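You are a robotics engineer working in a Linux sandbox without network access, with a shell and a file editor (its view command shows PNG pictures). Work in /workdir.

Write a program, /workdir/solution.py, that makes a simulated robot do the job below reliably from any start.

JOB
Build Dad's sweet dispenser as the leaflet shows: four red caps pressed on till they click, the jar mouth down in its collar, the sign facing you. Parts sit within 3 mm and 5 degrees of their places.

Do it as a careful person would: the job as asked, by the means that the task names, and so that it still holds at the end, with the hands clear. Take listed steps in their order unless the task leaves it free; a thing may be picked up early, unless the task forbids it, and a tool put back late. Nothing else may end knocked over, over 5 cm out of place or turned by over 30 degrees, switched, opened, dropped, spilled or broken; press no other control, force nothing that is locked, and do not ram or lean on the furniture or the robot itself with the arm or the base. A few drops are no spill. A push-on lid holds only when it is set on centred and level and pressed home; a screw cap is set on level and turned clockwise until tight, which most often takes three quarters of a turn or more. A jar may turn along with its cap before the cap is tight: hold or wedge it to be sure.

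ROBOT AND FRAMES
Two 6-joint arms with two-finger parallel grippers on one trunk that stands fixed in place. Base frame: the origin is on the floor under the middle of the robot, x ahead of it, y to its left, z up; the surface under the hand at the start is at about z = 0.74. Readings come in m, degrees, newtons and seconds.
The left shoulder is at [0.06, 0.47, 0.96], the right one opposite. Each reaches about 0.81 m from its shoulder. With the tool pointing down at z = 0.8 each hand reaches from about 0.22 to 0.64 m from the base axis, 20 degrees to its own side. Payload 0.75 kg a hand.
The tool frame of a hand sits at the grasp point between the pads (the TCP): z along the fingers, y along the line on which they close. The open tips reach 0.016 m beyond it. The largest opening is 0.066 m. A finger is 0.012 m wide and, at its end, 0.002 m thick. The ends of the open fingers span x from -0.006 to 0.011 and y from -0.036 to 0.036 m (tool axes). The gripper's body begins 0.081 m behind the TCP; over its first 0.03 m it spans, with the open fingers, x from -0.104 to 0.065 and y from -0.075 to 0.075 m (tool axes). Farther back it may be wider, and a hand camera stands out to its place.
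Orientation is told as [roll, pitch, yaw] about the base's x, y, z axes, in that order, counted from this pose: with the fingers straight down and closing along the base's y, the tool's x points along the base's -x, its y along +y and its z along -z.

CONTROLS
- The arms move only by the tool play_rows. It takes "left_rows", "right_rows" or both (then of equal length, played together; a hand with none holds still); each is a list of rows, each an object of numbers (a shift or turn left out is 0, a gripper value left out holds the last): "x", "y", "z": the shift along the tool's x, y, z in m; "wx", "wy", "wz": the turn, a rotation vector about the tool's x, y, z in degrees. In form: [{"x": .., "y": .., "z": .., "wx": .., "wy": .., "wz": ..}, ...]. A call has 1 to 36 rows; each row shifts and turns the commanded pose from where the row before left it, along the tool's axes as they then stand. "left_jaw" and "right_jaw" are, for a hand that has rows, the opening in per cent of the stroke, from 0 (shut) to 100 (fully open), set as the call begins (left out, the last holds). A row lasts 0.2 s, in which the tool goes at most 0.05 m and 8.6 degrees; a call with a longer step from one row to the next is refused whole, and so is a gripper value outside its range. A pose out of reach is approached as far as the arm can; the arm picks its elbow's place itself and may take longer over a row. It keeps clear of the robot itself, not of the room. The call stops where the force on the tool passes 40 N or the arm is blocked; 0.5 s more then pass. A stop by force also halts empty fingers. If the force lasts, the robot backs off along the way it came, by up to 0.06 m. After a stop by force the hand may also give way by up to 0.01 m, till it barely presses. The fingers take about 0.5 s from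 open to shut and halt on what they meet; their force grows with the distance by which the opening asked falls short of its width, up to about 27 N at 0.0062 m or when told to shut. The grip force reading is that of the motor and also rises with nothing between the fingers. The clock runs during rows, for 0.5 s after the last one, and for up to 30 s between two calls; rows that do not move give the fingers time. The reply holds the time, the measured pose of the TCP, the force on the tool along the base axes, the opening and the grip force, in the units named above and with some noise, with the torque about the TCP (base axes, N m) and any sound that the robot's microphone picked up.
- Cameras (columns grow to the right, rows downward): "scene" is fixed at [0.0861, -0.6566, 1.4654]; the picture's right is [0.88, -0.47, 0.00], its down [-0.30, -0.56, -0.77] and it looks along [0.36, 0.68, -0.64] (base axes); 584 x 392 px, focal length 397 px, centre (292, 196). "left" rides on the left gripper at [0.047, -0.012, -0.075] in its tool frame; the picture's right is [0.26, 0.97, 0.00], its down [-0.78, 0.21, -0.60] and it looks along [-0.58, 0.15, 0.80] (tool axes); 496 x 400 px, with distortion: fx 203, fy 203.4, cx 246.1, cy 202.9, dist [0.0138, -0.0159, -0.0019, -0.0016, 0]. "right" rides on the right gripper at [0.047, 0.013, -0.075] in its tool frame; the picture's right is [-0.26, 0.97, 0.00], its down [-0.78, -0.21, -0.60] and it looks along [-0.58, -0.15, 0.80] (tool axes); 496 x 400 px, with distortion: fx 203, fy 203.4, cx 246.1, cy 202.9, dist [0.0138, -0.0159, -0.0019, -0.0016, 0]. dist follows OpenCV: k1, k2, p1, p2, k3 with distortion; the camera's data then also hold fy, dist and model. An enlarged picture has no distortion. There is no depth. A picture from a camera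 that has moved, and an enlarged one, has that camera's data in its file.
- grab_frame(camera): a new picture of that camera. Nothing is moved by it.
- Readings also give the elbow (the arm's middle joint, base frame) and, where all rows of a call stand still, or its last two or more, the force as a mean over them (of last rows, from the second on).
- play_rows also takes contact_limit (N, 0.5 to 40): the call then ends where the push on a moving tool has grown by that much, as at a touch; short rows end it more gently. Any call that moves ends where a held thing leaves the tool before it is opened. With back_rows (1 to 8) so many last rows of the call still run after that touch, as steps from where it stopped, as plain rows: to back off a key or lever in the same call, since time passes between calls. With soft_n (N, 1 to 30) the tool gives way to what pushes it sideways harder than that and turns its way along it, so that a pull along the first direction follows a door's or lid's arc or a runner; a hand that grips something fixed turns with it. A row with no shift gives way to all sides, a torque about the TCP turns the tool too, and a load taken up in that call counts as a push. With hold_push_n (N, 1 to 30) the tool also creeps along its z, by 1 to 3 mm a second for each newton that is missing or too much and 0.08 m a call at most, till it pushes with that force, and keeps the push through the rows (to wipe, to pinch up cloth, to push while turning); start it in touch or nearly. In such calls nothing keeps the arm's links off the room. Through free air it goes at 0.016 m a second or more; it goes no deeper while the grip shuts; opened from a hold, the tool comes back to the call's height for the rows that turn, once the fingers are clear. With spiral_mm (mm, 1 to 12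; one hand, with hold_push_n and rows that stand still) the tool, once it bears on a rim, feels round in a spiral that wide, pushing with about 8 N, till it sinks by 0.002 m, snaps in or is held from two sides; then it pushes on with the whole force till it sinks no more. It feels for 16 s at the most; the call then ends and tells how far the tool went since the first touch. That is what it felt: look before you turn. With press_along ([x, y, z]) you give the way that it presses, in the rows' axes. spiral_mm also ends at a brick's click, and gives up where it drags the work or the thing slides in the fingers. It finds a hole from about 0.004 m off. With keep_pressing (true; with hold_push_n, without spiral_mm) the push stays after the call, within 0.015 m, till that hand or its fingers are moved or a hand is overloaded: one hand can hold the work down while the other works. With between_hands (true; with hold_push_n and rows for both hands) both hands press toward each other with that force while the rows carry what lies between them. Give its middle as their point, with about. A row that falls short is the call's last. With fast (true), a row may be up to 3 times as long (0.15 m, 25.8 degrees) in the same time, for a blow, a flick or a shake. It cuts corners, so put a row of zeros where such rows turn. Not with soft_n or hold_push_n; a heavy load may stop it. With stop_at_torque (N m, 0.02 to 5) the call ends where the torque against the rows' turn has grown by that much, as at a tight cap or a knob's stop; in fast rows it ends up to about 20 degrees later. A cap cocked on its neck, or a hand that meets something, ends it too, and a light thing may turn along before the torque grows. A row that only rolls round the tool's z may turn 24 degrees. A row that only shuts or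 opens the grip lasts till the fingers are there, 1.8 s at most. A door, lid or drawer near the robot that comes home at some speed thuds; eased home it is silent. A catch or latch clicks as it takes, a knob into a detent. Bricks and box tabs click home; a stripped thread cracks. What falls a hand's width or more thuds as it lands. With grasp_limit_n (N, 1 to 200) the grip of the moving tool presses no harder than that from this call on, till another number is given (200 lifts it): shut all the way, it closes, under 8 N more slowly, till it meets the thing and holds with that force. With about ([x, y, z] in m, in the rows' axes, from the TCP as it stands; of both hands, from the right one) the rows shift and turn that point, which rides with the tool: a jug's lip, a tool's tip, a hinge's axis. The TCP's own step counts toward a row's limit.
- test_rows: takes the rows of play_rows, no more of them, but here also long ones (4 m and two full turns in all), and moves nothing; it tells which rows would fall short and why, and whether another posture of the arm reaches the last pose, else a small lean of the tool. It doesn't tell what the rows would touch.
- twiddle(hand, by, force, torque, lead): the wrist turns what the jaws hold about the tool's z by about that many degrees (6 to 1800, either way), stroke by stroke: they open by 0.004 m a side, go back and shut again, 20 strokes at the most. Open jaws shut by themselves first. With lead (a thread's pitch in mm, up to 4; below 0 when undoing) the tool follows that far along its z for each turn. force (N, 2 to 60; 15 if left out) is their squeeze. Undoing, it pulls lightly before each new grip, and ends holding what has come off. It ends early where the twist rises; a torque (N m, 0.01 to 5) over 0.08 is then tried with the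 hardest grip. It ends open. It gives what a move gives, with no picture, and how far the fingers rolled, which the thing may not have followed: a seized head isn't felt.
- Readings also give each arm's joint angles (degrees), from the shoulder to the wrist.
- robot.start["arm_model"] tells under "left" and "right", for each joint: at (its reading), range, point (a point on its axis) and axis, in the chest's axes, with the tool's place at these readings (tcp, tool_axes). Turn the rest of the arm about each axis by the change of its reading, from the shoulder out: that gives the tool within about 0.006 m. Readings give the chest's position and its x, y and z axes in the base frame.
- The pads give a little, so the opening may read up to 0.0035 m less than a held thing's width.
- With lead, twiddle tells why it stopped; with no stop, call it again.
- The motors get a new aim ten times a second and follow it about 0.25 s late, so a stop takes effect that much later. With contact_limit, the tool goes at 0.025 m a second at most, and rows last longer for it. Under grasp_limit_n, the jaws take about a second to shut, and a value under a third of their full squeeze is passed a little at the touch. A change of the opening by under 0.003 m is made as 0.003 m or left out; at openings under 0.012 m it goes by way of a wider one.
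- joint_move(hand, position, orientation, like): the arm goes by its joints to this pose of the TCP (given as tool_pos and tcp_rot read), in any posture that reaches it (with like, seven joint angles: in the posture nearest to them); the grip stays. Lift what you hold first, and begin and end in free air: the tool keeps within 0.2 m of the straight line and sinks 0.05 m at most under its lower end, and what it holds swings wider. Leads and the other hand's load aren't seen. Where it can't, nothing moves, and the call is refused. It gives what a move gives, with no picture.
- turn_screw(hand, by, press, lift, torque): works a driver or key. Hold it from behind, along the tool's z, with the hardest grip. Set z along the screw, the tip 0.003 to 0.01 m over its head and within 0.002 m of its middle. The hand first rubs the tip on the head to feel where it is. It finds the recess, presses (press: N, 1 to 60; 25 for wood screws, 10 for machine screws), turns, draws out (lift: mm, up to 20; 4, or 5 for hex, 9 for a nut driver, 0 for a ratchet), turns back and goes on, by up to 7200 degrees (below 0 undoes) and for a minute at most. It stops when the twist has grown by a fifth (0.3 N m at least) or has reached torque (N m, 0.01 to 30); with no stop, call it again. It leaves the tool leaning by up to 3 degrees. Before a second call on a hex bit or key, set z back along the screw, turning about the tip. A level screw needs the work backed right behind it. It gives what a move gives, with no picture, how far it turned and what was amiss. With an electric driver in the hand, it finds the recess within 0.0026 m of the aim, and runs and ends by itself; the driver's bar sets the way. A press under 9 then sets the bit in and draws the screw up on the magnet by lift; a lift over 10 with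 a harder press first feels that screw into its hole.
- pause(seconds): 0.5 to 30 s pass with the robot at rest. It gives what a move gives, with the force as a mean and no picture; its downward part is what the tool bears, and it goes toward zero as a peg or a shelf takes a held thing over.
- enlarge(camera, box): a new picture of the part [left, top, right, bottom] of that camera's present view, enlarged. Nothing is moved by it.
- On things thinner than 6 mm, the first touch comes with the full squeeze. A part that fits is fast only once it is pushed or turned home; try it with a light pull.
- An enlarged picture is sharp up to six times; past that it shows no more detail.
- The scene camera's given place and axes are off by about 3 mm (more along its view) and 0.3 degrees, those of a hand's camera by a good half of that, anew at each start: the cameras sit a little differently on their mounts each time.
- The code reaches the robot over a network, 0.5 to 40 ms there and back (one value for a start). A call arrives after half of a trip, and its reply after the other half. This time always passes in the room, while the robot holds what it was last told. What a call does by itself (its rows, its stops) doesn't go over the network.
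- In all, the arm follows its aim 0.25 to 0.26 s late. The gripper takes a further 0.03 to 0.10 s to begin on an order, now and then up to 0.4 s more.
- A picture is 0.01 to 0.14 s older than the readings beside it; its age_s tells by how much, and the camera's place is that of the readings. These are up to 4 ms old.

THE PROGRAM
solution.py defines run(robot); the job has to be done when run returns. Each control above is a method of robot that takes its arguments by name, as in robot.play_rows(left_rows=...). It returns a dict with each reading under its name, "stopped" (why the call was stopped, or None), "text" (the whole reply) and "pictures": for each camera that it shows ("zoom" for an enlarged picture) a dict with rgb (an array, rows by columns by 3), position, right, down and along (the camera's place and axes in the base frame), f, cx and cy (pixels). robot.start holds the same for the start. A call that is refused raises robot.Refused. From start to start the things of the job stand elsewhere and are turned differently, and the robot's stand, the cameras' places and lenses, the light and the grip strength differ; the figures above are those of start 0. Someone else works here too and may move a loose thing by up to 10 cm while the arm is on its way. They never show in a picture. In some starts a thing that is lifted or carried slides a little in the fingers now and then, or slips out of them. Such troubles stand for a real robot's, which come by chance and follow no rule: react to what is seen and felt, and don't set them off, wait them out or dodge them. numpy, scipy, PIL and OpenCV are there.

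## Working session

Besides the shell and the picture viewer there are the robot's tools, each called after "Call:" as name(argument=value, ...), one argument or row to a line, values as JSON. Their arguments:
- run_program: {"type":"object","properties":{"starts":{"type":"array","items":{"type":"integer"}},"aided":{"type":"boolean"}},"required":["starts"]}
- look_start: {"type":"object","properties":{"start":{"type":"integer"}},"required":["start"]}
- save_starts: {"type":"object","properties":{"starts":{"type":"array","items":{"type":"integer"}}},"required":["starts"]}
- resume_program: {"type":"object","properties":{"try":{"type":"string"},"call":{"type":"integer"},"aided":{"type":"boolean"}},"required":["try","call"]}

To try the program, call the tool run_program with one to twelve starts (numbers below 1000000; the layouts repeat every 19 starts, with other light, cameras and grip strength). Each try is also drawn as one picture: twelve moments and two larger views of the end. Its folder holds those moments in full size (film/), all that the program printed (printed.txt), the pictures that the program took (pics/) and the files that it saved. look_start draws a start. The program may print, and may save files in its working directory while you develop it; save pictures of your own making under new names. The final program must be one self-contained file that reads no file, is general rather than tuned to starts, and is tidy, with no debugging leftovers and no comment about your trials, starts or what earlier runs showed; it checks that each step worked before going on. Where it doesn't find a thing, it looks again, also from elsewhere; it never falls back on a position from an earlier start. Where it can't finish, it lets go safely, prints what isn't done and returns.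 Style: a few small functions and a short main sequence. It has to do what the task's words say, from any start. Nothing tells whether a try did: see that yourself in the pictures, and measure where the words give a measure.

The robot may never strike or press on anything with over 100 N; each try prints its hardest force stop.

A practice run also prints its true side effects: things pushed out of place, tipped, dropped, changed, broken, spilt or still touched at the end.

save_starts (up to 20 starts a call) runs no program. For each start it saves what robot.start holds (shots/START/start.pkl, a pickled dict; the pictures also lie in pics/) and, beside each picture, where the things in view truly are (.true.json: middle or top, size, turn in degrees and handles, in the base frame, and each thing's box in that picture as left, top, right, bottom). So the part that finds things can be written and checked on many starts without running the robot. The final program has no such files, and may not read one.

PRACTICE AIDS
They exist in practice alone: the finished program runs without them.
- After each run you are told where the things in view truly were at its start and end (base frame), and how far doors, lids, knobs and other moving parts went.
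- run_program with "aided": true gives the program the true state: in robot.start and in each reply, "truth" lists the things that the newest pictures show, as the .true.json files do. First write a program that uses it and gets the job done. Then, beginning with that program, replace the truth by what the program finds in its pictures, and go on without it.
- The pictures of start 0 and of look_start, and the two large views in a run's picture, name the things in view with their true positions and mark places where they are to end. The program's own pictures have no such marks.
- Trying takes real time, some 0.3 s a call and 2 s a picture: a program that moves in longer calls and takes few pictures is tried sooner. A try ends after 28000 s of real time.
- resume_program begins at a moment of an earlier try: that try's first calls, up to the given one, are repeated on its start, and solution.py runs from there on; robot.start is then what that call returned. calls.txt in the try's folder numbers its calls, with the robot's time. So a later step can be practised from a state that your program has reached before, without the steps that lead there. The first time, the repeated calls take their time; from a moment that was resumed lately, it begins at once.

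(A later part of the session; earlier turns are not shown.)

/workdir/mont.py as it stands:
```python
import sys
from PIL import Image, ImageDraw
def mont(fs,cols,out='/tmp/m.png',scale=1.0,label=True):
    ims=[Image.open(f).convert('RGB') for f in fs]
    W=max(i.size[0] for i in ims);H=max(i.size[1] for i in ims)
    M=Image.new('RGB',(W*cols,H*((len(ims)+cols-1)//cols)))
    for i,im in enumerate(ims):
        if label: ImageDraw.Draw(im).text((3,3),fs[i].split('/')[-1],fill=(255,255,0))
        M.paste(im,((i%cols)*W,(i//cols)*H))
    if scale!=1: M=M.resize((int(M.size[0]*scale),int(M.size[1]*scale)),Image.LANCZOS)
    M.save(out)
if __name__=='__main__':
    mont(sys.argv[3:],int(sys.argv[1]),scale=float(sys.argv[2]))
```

View /tmp/m176.png

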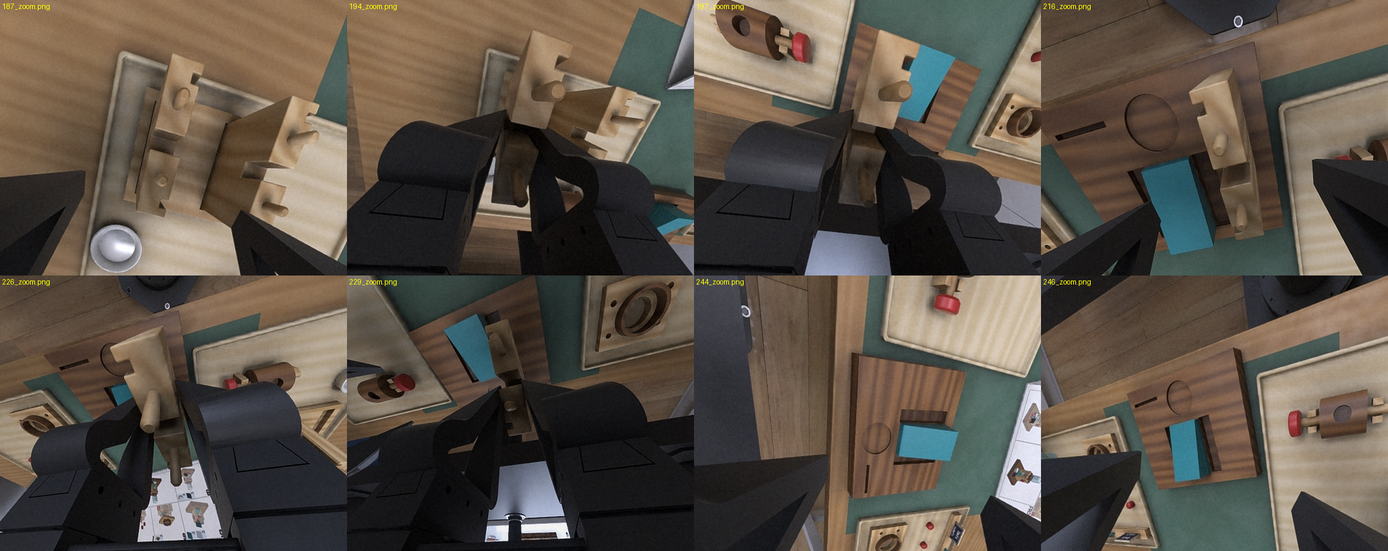

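View /tmp/m.png

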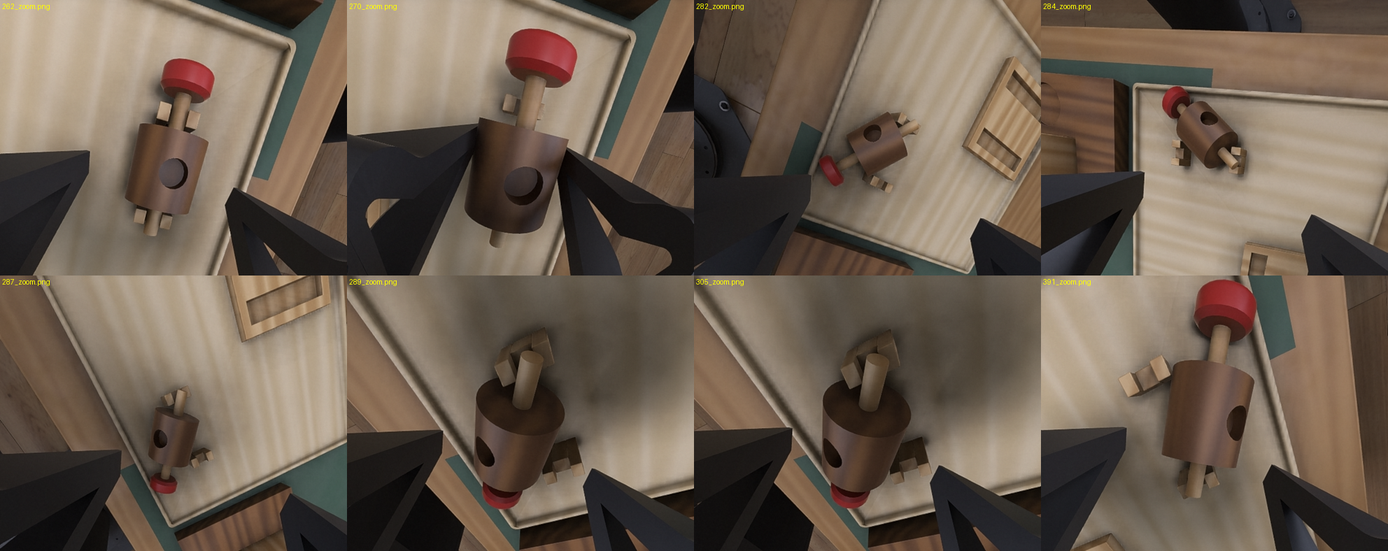

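```bash
cd /workdir && cd runs/062_start176/pics && python3 /workdir/mont.py 4 0.75 229_zoom.png 230_zoom.png 233_zoom.png 234_zoom.png 252_zoom.png 271_zoom.png 281_zoom.png 283_zoom.png; sed -n 215,245p ../calls.txt | tr '\n' ';'; cd /workdir; sed -n 236,380p src/p5_plan.py
```

```text
215 452.3 s play_rows;216 457.9 s play_rows;217 457.9 s enlarge;218 459.5 s play_rows;219 460.8 s play_rows;220 462.2 s play_rows;221 463.5 s play_rows;222 464.8 s play_rows;223 466.1 s play_rows;224 467.5 s play_rows;225 468.8 s play_rows;226 470.1 s play_rows;227 471.4 s play_rows;228 472.8 s play_rows;229 474.1 s play_rows;230 475.2 s play_rows;231 476.5 s play_rows;232 479.5 s play_rows;233 480.8 s play_rows;234 487.4 s play_rows;235 487.4 s enlarge;236 488.8 s play_rows;237 490.1 s play_rows;238 496.5 s play_rows;239 497.6 s play_rows;240 498.8 s play_rows;241 500.1 s play_rows;242 501.2 s play_rows;243 505.2 s play_rows;244 505.2 s enlarge;245 508.9 s play_rows;

# ------------------------------------------------------------------------------------ finding things

STANDING = (6, 6, 0.4, 0.4, 0.4, 6)
NEARLY = (1.5, 1.5, 1, 0.3, 0.3, 1)
AT_REST = (2, 2, 1.5, 0.3, 0.3, 0.5)
WIDE = (18, 13, 10, 7, 5, 3, 2, 1.5, 1.2)
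SURE, LIKELY = 0.62, 0.66


def spread_for(view, point, step):
    """How many pixels half a step at this point makes."""
    return max(2.0, 0.6 * step * view.f / apply(inv(view.pose), point)[2])


def is_taken(bench, thing):
    """Whether a part stands where another one is known to be."""
    return thing in bench.parts and any(t is not thing and t in bench.parts and norm(t.middle - thing.middle) < 11 for t in bench.known())


def shows_most(bench, view, thing):
    return Edges(view, thing, [t for t in bench.known() if thing not in t.chain()]).shown > 0.55


def likeness(bench, views, thing):
    """How well the views bear out a thing where it stands; one view alone does not do."""
    T, scores = thing.pose, []
    for view in views:
        if shows_most(bench, view, thing):
            score = fit([view], [thing], {thing: NEARLY}, bench.known(), (2.5, 2, 1.5, 1.2))
            scores.append(score * min(1.0, 0.5 + view.tinted(thing)))
            thing.put(T)
    return sum(scores) / max(len(scores), 1.6)


def standing_poses(bench, view, thing, centre, reach):
    """The likeliest poses of a thing that stands anywhere within reach of a point."""
    step = np.clip(thing.shape.radius / 8, 2.5, 5)
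    shifts = grid(reach, step)
    if thing in bench.parts:
        shifts[:, 2] = bench.floor(shifts + centre) - TABLE
        shifts = shifts[shifts[:, 0] + centre[0] < bench.tray_of(thing).pose[0, 3] + 165]
        for other in (t for t in bench.parts if t.local is not None and t is not thing):
            shifts = shifts[norm(shifts[:, :2] + centre[:2] - other.middle[:2]) > 14]
    yaws = np.arange(0, 360 / len(thing.kind.twins), 15 if thing.kind.twins is ANY_TURN else 6)
    yaws = span(24, 3) - 90 if thing in bench.trays else yaws
    turns = [flat(*centre[:2], TABLE - thing.shape.corners[:, 2].min(), yaw) for yaw in yaws]
    return rank_poses(view, thing, turns, shifts, spread_for(view, centre, step), 3)


def guesses(bench, views, thing, centre, reach):
    """Lists of (view, pose) to try, each with the likeness it needs: in the rack, where last seen, and anywhere."""
    if thing in bench.parts and bench.tray_of(thing).local is None:
        return
    if thing.kind in RACK_SLOTS:
        yield itertools.product(views, [slot.pose for slot in bench.slots(thing)]), LIKELY - 0.14 * thing.kind.clear
    if thing.local is not None:
        yield itertools.product(views, [thing.pose]), LIKELY
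    if thing.kind not in SHEETS:
        yield [(view, T) for view in views for T in standing_poses(bench, view, thing, centre, reach)], LIKELY


def find(bench, views, thing, centre, reach):
    """Find a thing in the views of a place; False, with its pose as it was, unless they bear one out."""
    before = thing.local, thing.parent
    for tries, needed in guesses(bench, views, thing, centre, reach):
        fitted, scored = [], [(0.0, None)]
        for view, T in tries:
            thing.put(T)
            if not is_taken(bench, thing) and shows_most(bench, view, thing):
                fitted.append((fit([view], [thing], {thing: STANDING}, bench.known()), thing.pose))
        for _, T in sorted(fitted, key=lambda f: -f[0])[:4]:
            thing.put(T)
            scored.append((likeness(bench, views, thing), T))
        score, T = max(scored, key=lambda s: s[0])
        note("  find", thing.name, "%.2f" % score, T is not None and six(T), np.array([s[0] for s in scored]) * 10)
        if score > needed:
            thing.put(T)
            bench.settle(thing)
            return True
        thing.local, thing.parent = before
    return False


def views_of(bench, arm, centre, reach):
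    """Pictures of a place on the table from three sides."""
    views = []
    for sideways, roll in ((15, 35), (-15, -35), (0, 85), (0, 0), (0, -85)):
        if len(views) < 3 and go_and_see(bench, arm, centre, 150 + 1.3 * reach, 12, sideways * arm.side, roll * arm.side):
            views.append(arm.picture(rod(reach, 0, 40, centre), 1.0))
    return views


def find_at(bench, centre, reach, things):
    """Look for things round a point; gives those that are not there."""
    arm = min(bench.arms, key=lambda arm: (arm.load is not None, -arm.side * centre[1]))
    park(bench, arm.other)
    views = views_of(bench, arm, np.r_[centre[:2], TABLE], reach)
    return [thing for thing in things if not find(bench, views, thing, np.r_[centre[:2], TABLE], reach)]


def search(bench, thing):
    """Look for a thing where it was last seen, and then all over the bench."""
    middle = np.mean([tray.pose[:3, 3] for tray in bench.trays], axis=0)
    near = (bench.tray_of(thing) if thing.local is None else thing).middle
    places = [middle + (x, y, 0) for y in (0, 200, -200, 400, -400) for x in (-80, 80)]
    for place in [near] + sorted(places, key=lambda place: norm(place - near)):
        if not find_at(bench, place, 225 if thing is bench.base else 140, [thing]):
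            return
    raise Stuck("the %s is not to be found" % thing.name, thing)


def survey(bench):
    """Find the trays, the loose parts on them and the base."""
    middle = np.r_[np.mean([t.pose[:2, 3] for t in bench.known() if t not in bench.parts], axis=0), TABLE]
    taken = bench.riding(bench.base) + [arm.load for arm in bench.arms]
    for tray, kinds, side in zip(bench.trays, (WOODWORK, FITTINGS), (1, -1)):
        parts = [part for kind in kinds for part in bench.parts if part.kind is kind and part not in taken]
        for shift in ((-15, 0, 0), (-60, -50 * side, 0), (-15, 60 * side, 0)):
            find_at(bench, (middle + (-50, 290 * side, 0) if tray.local is None else tray.middle) + shift, 225, [tray] + parts)
            parts = [part for part in parts if part.local is None]
            if tray.local is not None and not parts:
                break
        if tray.local is None:
            raise Stuck("the %s is not to be found" % tray.name)
    find_at(bench, np.mean([tray.middle for tray in bench.trays], axis=0), 225, [bench.base])


def look_again(bench, arm, thing, reach=14):
    """Refine a standing thing's pose from where the arm is; False if it is not there."""
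    T, view = thing.pose, arm.picture(np.vstack([thing.corners + d for d in box(reach, reach, 0)]))
    if thing.kind.clear and thing.parent in bench.trays:
        return align(bench, view, thing.parent, thing.parent, AT_REST)
    turns = [T] if thing.kind.twins is ANY_TURN else [pose(T[:3, 3], Z * yaw) @ pose(-T[:3, 3]) @ T for yaw in span(reach, 3.5)]
    poses = [T] + rank_poses(view, thing, turns, grid(reach, 1.5), spread_for(view, thing.middle, 1.5), 2)
    score = best_fit(view, thing, poses, STANDING, bench.known())
    note("  look", thing.name, score * 10, six(inv(T) @ thing.pose))
    if score < SURE:
        thing.put(T, thing.parent)
    return score >= SURE


def align(bench, view, root, node, spreads):
    """Move a node until a view shows the base or a tray, with what sits in it, in place; False if it is not seen."""
```

View /tmp/m.png

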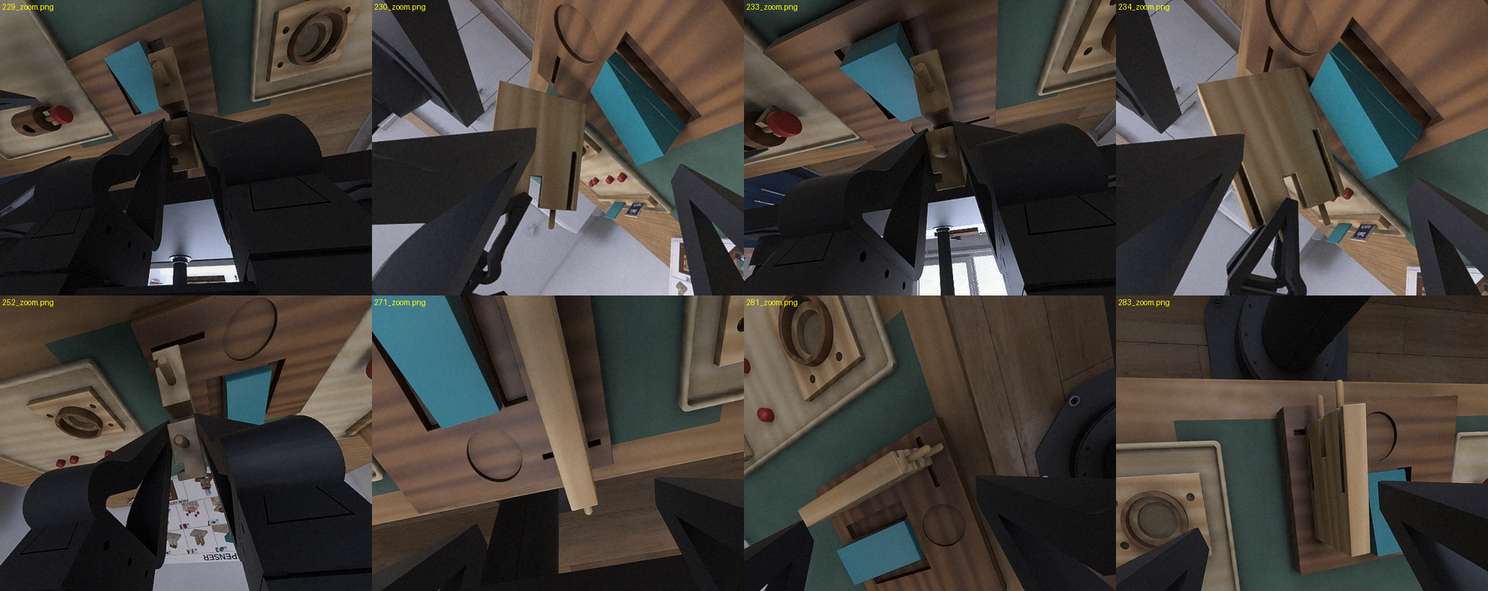

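```bash
cd /workdir; grep -l "left the tool" runs/0[3-6]*/printed.txt | tr '\n' ' '; echo; for f in $(grep -l "STUCK.*left the tool" runs/0[3-6]*/log.txt); do echo $f $(grep -E "plan |STUCK.*left the tool" $f | grep -B1 "left the tool" | grep plan | cut -d' ' -f1,3-5); done; for r in $(grep -l "left the tool" runs/0{47,53,56,58,62}*/printed.txt); do echo $r; grep -A1 "left the tool" $r | cut -c1-70; done; cat src/p6_grip.py | sed -n 1,200p
```

```text
runs/044_start113/printed.txt runs/044_start96/printed.txt runs/047_start124/printed.txt runs/053_start130/printed.txt runs/053_start132/printed.txt runs/062_start172/printed.txt runs/062_start173/printed.txt runs/062_start174/printed.txt runs/062_start181/printed.txt 
runs/039_start71/log.txt #161 right side board
runs/043_start82/log.txt #656 jar right True
runs/044_start113/log.txt #53 drag right 12.2 #778 jar right True
runs/044_start96/log.txt #56 drag right 13.7
runs/047_start124/printed.txt
Mishap: the left arm was stopped: stopped in row 7 (left hand): the he
The dispenser is built.
runs/053_start130/printed.txt
Mishap: the left arm was stopped: stopped in row 8 (left hand): the he
The dispenser is built.
runs/053_start132/printed.txt
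Mishap: the right arm was stopped: stopped in row 6 (right hand): the 
Mishap: something is in the way of the right hand
runs/062_start172/printed.txt
Mishap: the right arm was stopped: stopped in row 7 (right hand): the 
Mishap: the base does not stand as planned
runs/062_start173/printed.txt
Mishap: the left arm was stopped: stopped in row 7 (left hand): the he
Mishap: the drum is not where it was
runs/062_start174/printed.txt
Mishap: the right arm was stopped: stopped in row 7 (right hand): the 
The dispenser is built.
runs/062_start181/printed.txt
Mishap: the right arm was stopped: stopped in row 7 (right hand): the 
Mishap: the base does not stand as planned

# ------------------------------------------------------------------------------------ planning grips

HOVER = 20.0


class Grip:
    """A way to hold a part: the tool's pose in the part's frame, and the part's width between the pads."""

    def __init__(self, tool, width, rank):
        self.tool, self.width, self.rank = tool, width, rank


def all_grips(thing):
    """The grips on a thing that leave room for the hand; those that were tried before rank lower."""
    grips = []
    for rank, (point, axis, width) in enumerate(thing.kind.grips):
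        for closing, lean in itertools.product((np.array(axis), -np.array(axis)), range(-50, 51, 10)):
            T = pose(point)
            T[:3, :3] = np.c_[np.cross(closing, -Z), closing, -Z]
            tool = T @ pose(turn=Y * lean) @ pose(-PAD)
            aloft, body = raised(tool, 1000), [(thing.shape, pose(Z * 1000))]
            room = min(clearance([(PALM, aloft)], body, 15) / 15, clearance(fingers(aloft, width + 9), body, 4) / 4)
            tried = sum(norm(six(inv(tool) @ other)) < 16 for other in thing.grips_tried)
            if room > 0.3:
                grips.append(Grip(tool, width, (len(thing.kind.grips) < 9) * 0.2 * rank + 4 * (1 - room) ** 2 + 2 * tried))
    return grips


def stand_off(thing, T, tool):
    """How far to draw back along the tool until the tips are well above a thing that stands at T."""
    return (apply(T, thing.shape.corners)[:, 2].max() + 22 - apply(tool, TIP)[2]) / max(-tool[2, 2], 0.6)


def strain(arm, tools, easy=62):
    """What these tool poses cost in lean and in stretch of the arm; infinite out of reach."""
    joints = [arm.solve(T) - arm.errors[:6] for T in tools]
    room, elbow = min(arm.room(T) for T in tools), min(q[2] for q in joints)
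    if room < 3 or max(np.abs(q - joints[0]).max() for q in joints) > 60:
        return np.inf
    return (angle(tools[0][:3, 2], -Z) / 30) ** 2 + (max(0, easy - elbow) / 14) ** 2 + (max(0, 12 - room) / 8) ** 2


class Station:
    """Equally good poses at which a part is taken or left, and what that costs an arm with some grip."""

    def __init__(self, bench, thing, poses, lift, slack, easy=62):
        self.thing, self.poses, self.lift, self.slack, self.easy = thing, poses, lift, slack, easy
        self.standing, self.strains, self.crowdings = bench.standing([thing]), {}, {}

    def gap(self, grip):
        return min(FULL_GAP, grip.width + self.slack)

    def tools(self, grip, T):
        tool = T @ grip.tool
        return [tool, raised(tool, self.lift), backed(tool, stand_off(self.thing, T, tool))]

    def options(self, arm, grip):
        """(strain, key, pose) for each pose, the easiest first."""
        options = []
        for T in self.poses:
            tool = T @ grip.tool
            key = (arm, (tool.round(2) + 0.0).tobytes())
            if key not in self.strains:
                self.strains[key] = strain(arm, self.tools(grip, T), self.easy) if tool[2, 2] < -0.55 else np.inf
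            options.append((self.strains[key], key, T))
        return sorted(options, key=lambda option: option[0])

    def crowding(self, arm, grip, T):
        tool, lifted, away = self.tools(grip, T)
        cost = 0.0
        for at in (tool, between(tool, away, 0.4), away, lifted):
            body = arm.body(arm.solve(at), FULL_GAP if at is away else self.gap(grip))
            for shapes, wanted in ((body[:2], min(5, self.slack / 2 - 0.5)), (body[2:], 15)):
                share = clearance(shapes, self.standing, wanted) / wanted
                if share < 0.3:
                    return np.inf
                cost = max(cost, 4 * (1 - share) ** 2)
        return cost

    def cost(self, arm, grip, limit):
        """The least cost under the limit, and the pose that has it."""
        best = (limit, None)
        for cost, key, T in self.options(arm, grip):
            if cost < best[0]:
                if key not in self.crowdings:
                    self.crowdings[key] = self.crowding(arm, grip, T)
                if cost + self.crowdings[key] < best[0]:
                    best = (cost + self.crowdings[key], T)
        return best


class Move:
    """One pick and put: which arm, which grip, and the part's pose at the end, which may be that of a seat."""

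    def __init__(self, cost, arm=None, grip=None, target=None):
        self.cost, self.arm, self.grip, self.target = cost, arm, grip, target
        self.part, self.seat = None, None


def best_move(arms, source, station, grips, limit=np.inf):
    """The cheapest move from one station (none for a part in hand) to another that costs less than the limit."""
    options, best = [], Move(limit)
    for arm, grip in itertools.product(arms, grips):
        least = grip.rank + (source.options(arm, grip)[0][0] if source else 0)
        if least < limit:
            options.append((least + station.options(arm, grip)[0][0], arm, grip))
    for least, arm, grip in sorted(options, key=lambda option: option[0]):
        if least >= best.cost:
            break
        put, target = station.cost(arm, grip, best.cost - grip.rank)
        if target is not None:
            take, start = source.cost(arm, grip, best.cost - grip.rank - put) if source else (0, target)
            if start is not None:
                best = Move(take + put + grip.rank, arm, grip, target)
    return best


def free_spots(bench, part, shunned):
    """Poses at which a part can be put down with room round it, and well away from the shunned things.

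    They are well spread, and those between the arms come first.
    """
    shape, standing, places, spots = part.shape, bench.standing([part]), [], []
    foot = shape.corners[shape.corners[:, 2] < shape.corners[:, 2].min() + 12] * [1, 1, 0]
    wide, front = np.vstack([foot + 5 * np.sign(foot), foot / 2]), max(t.corners[:, 0].min() for t in bench.trays)
    for offset, yaw in itertools.product(grid(378, 18), (0, 90, 180, 270)[:4 // len(part.kind.twins) or 1]):
        if -90 < offset[1] < 180:
            T = flat(*apply(bench.base.pose, offset)[:2], 0, yaw_of(bench.base.pose) + yaw)
            floors, under = bench.floor(apply(T, wide)), apply(flat(*offset, yaw), wide) - Z
            firm = BASE.shape.holds(under).all() if floors[0] == TABLE + BASE_THICK else apply(T, wide)[:, 0].min() > front
            if firm and np.ptp(floors) == 0 and all(norm(T[:2, 3] - t.middle[:2]) > t.shape.radius + 85 for t in shunned):
                places.append(raised(T, floors[0] - shape.corners[:, 2].min()))
    for T in sorted(places, key=lambda T: max(norm(T[:2, 3] - arm.shoulder[:2, 3]) for arm in bench.arms)):
        apart = all(norm(six(inv(spot) @ T)) > 17 + len(spots) for spot in spots)
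        if apart and len(spots) < 48 and clearance([(shape, raised(T, 7))], standing, 6.5) > 6:
            spots.append(T)
    return spots


def headroom(arm, turn):
    """How much higher than upright the held part has to stay, turned like this, for it and the fingers to clear the floor."""
    corners = arm.load.shape.corners
    tips = [apply(T, shape.corners)[:, 2].min() - 3.5 for shape, T in fingers(turn @ inv(arm.carried), arm.gap)]
    return corners[:, 2].min() - min(apply(turn, corners)[:, 2].min(), *tips)


def plan_move(bench, part, regrip=False, shunned=()):
    """The next move of a part: to its seat, or else to a spot or a slot from which another grip takes it there.

    With things to shun it only goes to a spot away from them. None if there is no such move.
    """
    holders, grips, seats = [arm for arm in bench.arms if arm.load is part], all_grips(part), bench.seats(part)
    arms, firsts = holders or bench.arms, [Grip(inv(arm.carried), arm.grip.width, 0) for arm in holders] or grips
    source = None if holders else Station(bench, part, [part.pose], 35, 16)
    places = Station(bench, part, [seat.handover for seat in seats], seats[0].depth - seats[0].glide + HOVER, 8, 85)
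    best = Move(np.inf) if shunned else best_move(arms, source, places, firsts)
    best.cost += 100 * (regrip and bool(holders))
    if best.cost > 9:
        drop = max([0] + [headroom(arm, np.eye(4)) for arm in holders])
        seats += bench.slots(part)
        slots = [slot.pose for slot in bench.slots(part) if all(norm(t.pose[:3, 3] - slot.pose[:3, 3]) > 9 for t in bench.riding(slot.parent))]
        for spot in slots + ([] if part.kind in SHEETS else free_spots(bench, part, shunned)):
            station = Station(bench, part, [spot], HOVER + RACK_DEPTH, 16)
            above = Station(bench, part, [raised(spot, drop)], HOVER, 16) if drop else station
            first = best_move(arms, source, above, firsts, best.cost - 4)
            second = best_move(bench.arms, station, places, grips, best.cost - 4 - first.cost) if first.arm else first
            if second.arm:
                best, best.cost = first, first.cost + second.cost + 4
    if best.arm:
        best.part, best.seat = part, next((seat for seat in seats if np.allclose(seat.handover, best.target)), None)
        return best


def plan_aslant(bench, part):
    """The move that puts a held part down anywhere, as nearly upright as the way it lies in the fingers allows."""
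    for arm in (arm for arm in bench.arms if arm.load is part):
        grip, spots = Grip(inv(arm.carried), arm.grip.width, 0), free_spots(bench, part, [bench.base])
        for tilt in sorted(span(90, 7.5), key=abs):
            turn = pose(turn=tilt * grip.tool[:3, 1])
            poses = [spot @ raised(turn, headroom(arm, turn)) for spot in spots]
            poses = [T for T in poses if clearance([(part.shape, raised(T, 7))], bench.standing(), 6.5) > 6]
            move = best_move([arm], None, Station(bench, part, poses, HOVER, 16), [grip]) if poses else Move(np.inf)
            if move.arm:
                move.part = part
                return move


def plan_room(bench, part):
    """The move that takes away a loose neighbour which keeps the hands from a part."""
    others = [t for t in bench.loose() if t.local is not None and t.kind not in SHEETS + (DRUM,) and t is not part]
    near = [t for t in others if norm(t.middle - part.middle) < 140 and not any(arm.load for arm in bench.arms)]
    for other in sorted(near, key=lambda t: norm(t.middle[:2] - part.middle[:2])):
        place, other.local = other.local, None
        helps = plan_move(bench, part)
        other.local = place
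        move = helps and plan_move(bench, other, shunned=(part, bench.base))
        if move:
            return move
    raise Stuck("no grip takes the %s to its place" % part.name)
```

```bash
cd /workdir; ls; wc -l src/*.py solution.py
```

```text
__pycache__
build.py
cl.sh
dev
lg.sh
mont.py
pics
res.sh
resx.sh
runs
shots
sm.py
solution.py
solution_047.py
solution_053.py
solution_056.py
solution_057.py
solution_062.py
src
src_bak_027
src_bak_029
src_bak_032
src_bak_038
src_bak_043
src_bak_044
src_bak_045
src_bak_047
src_bak_053
src_bak_056
src_bak_057
src_bak_062
start0
   222 src/p1_geo.py
   129 src/p2_kit.py
   282 src/p3_arm.py
   180 src/p4_see.py
   389 src/p5_plan.py
   209 src/p6_grip.py
   487 src/p7_job.py
    73 src/p8_main.py
  1945 solution.py
  3916 total
```

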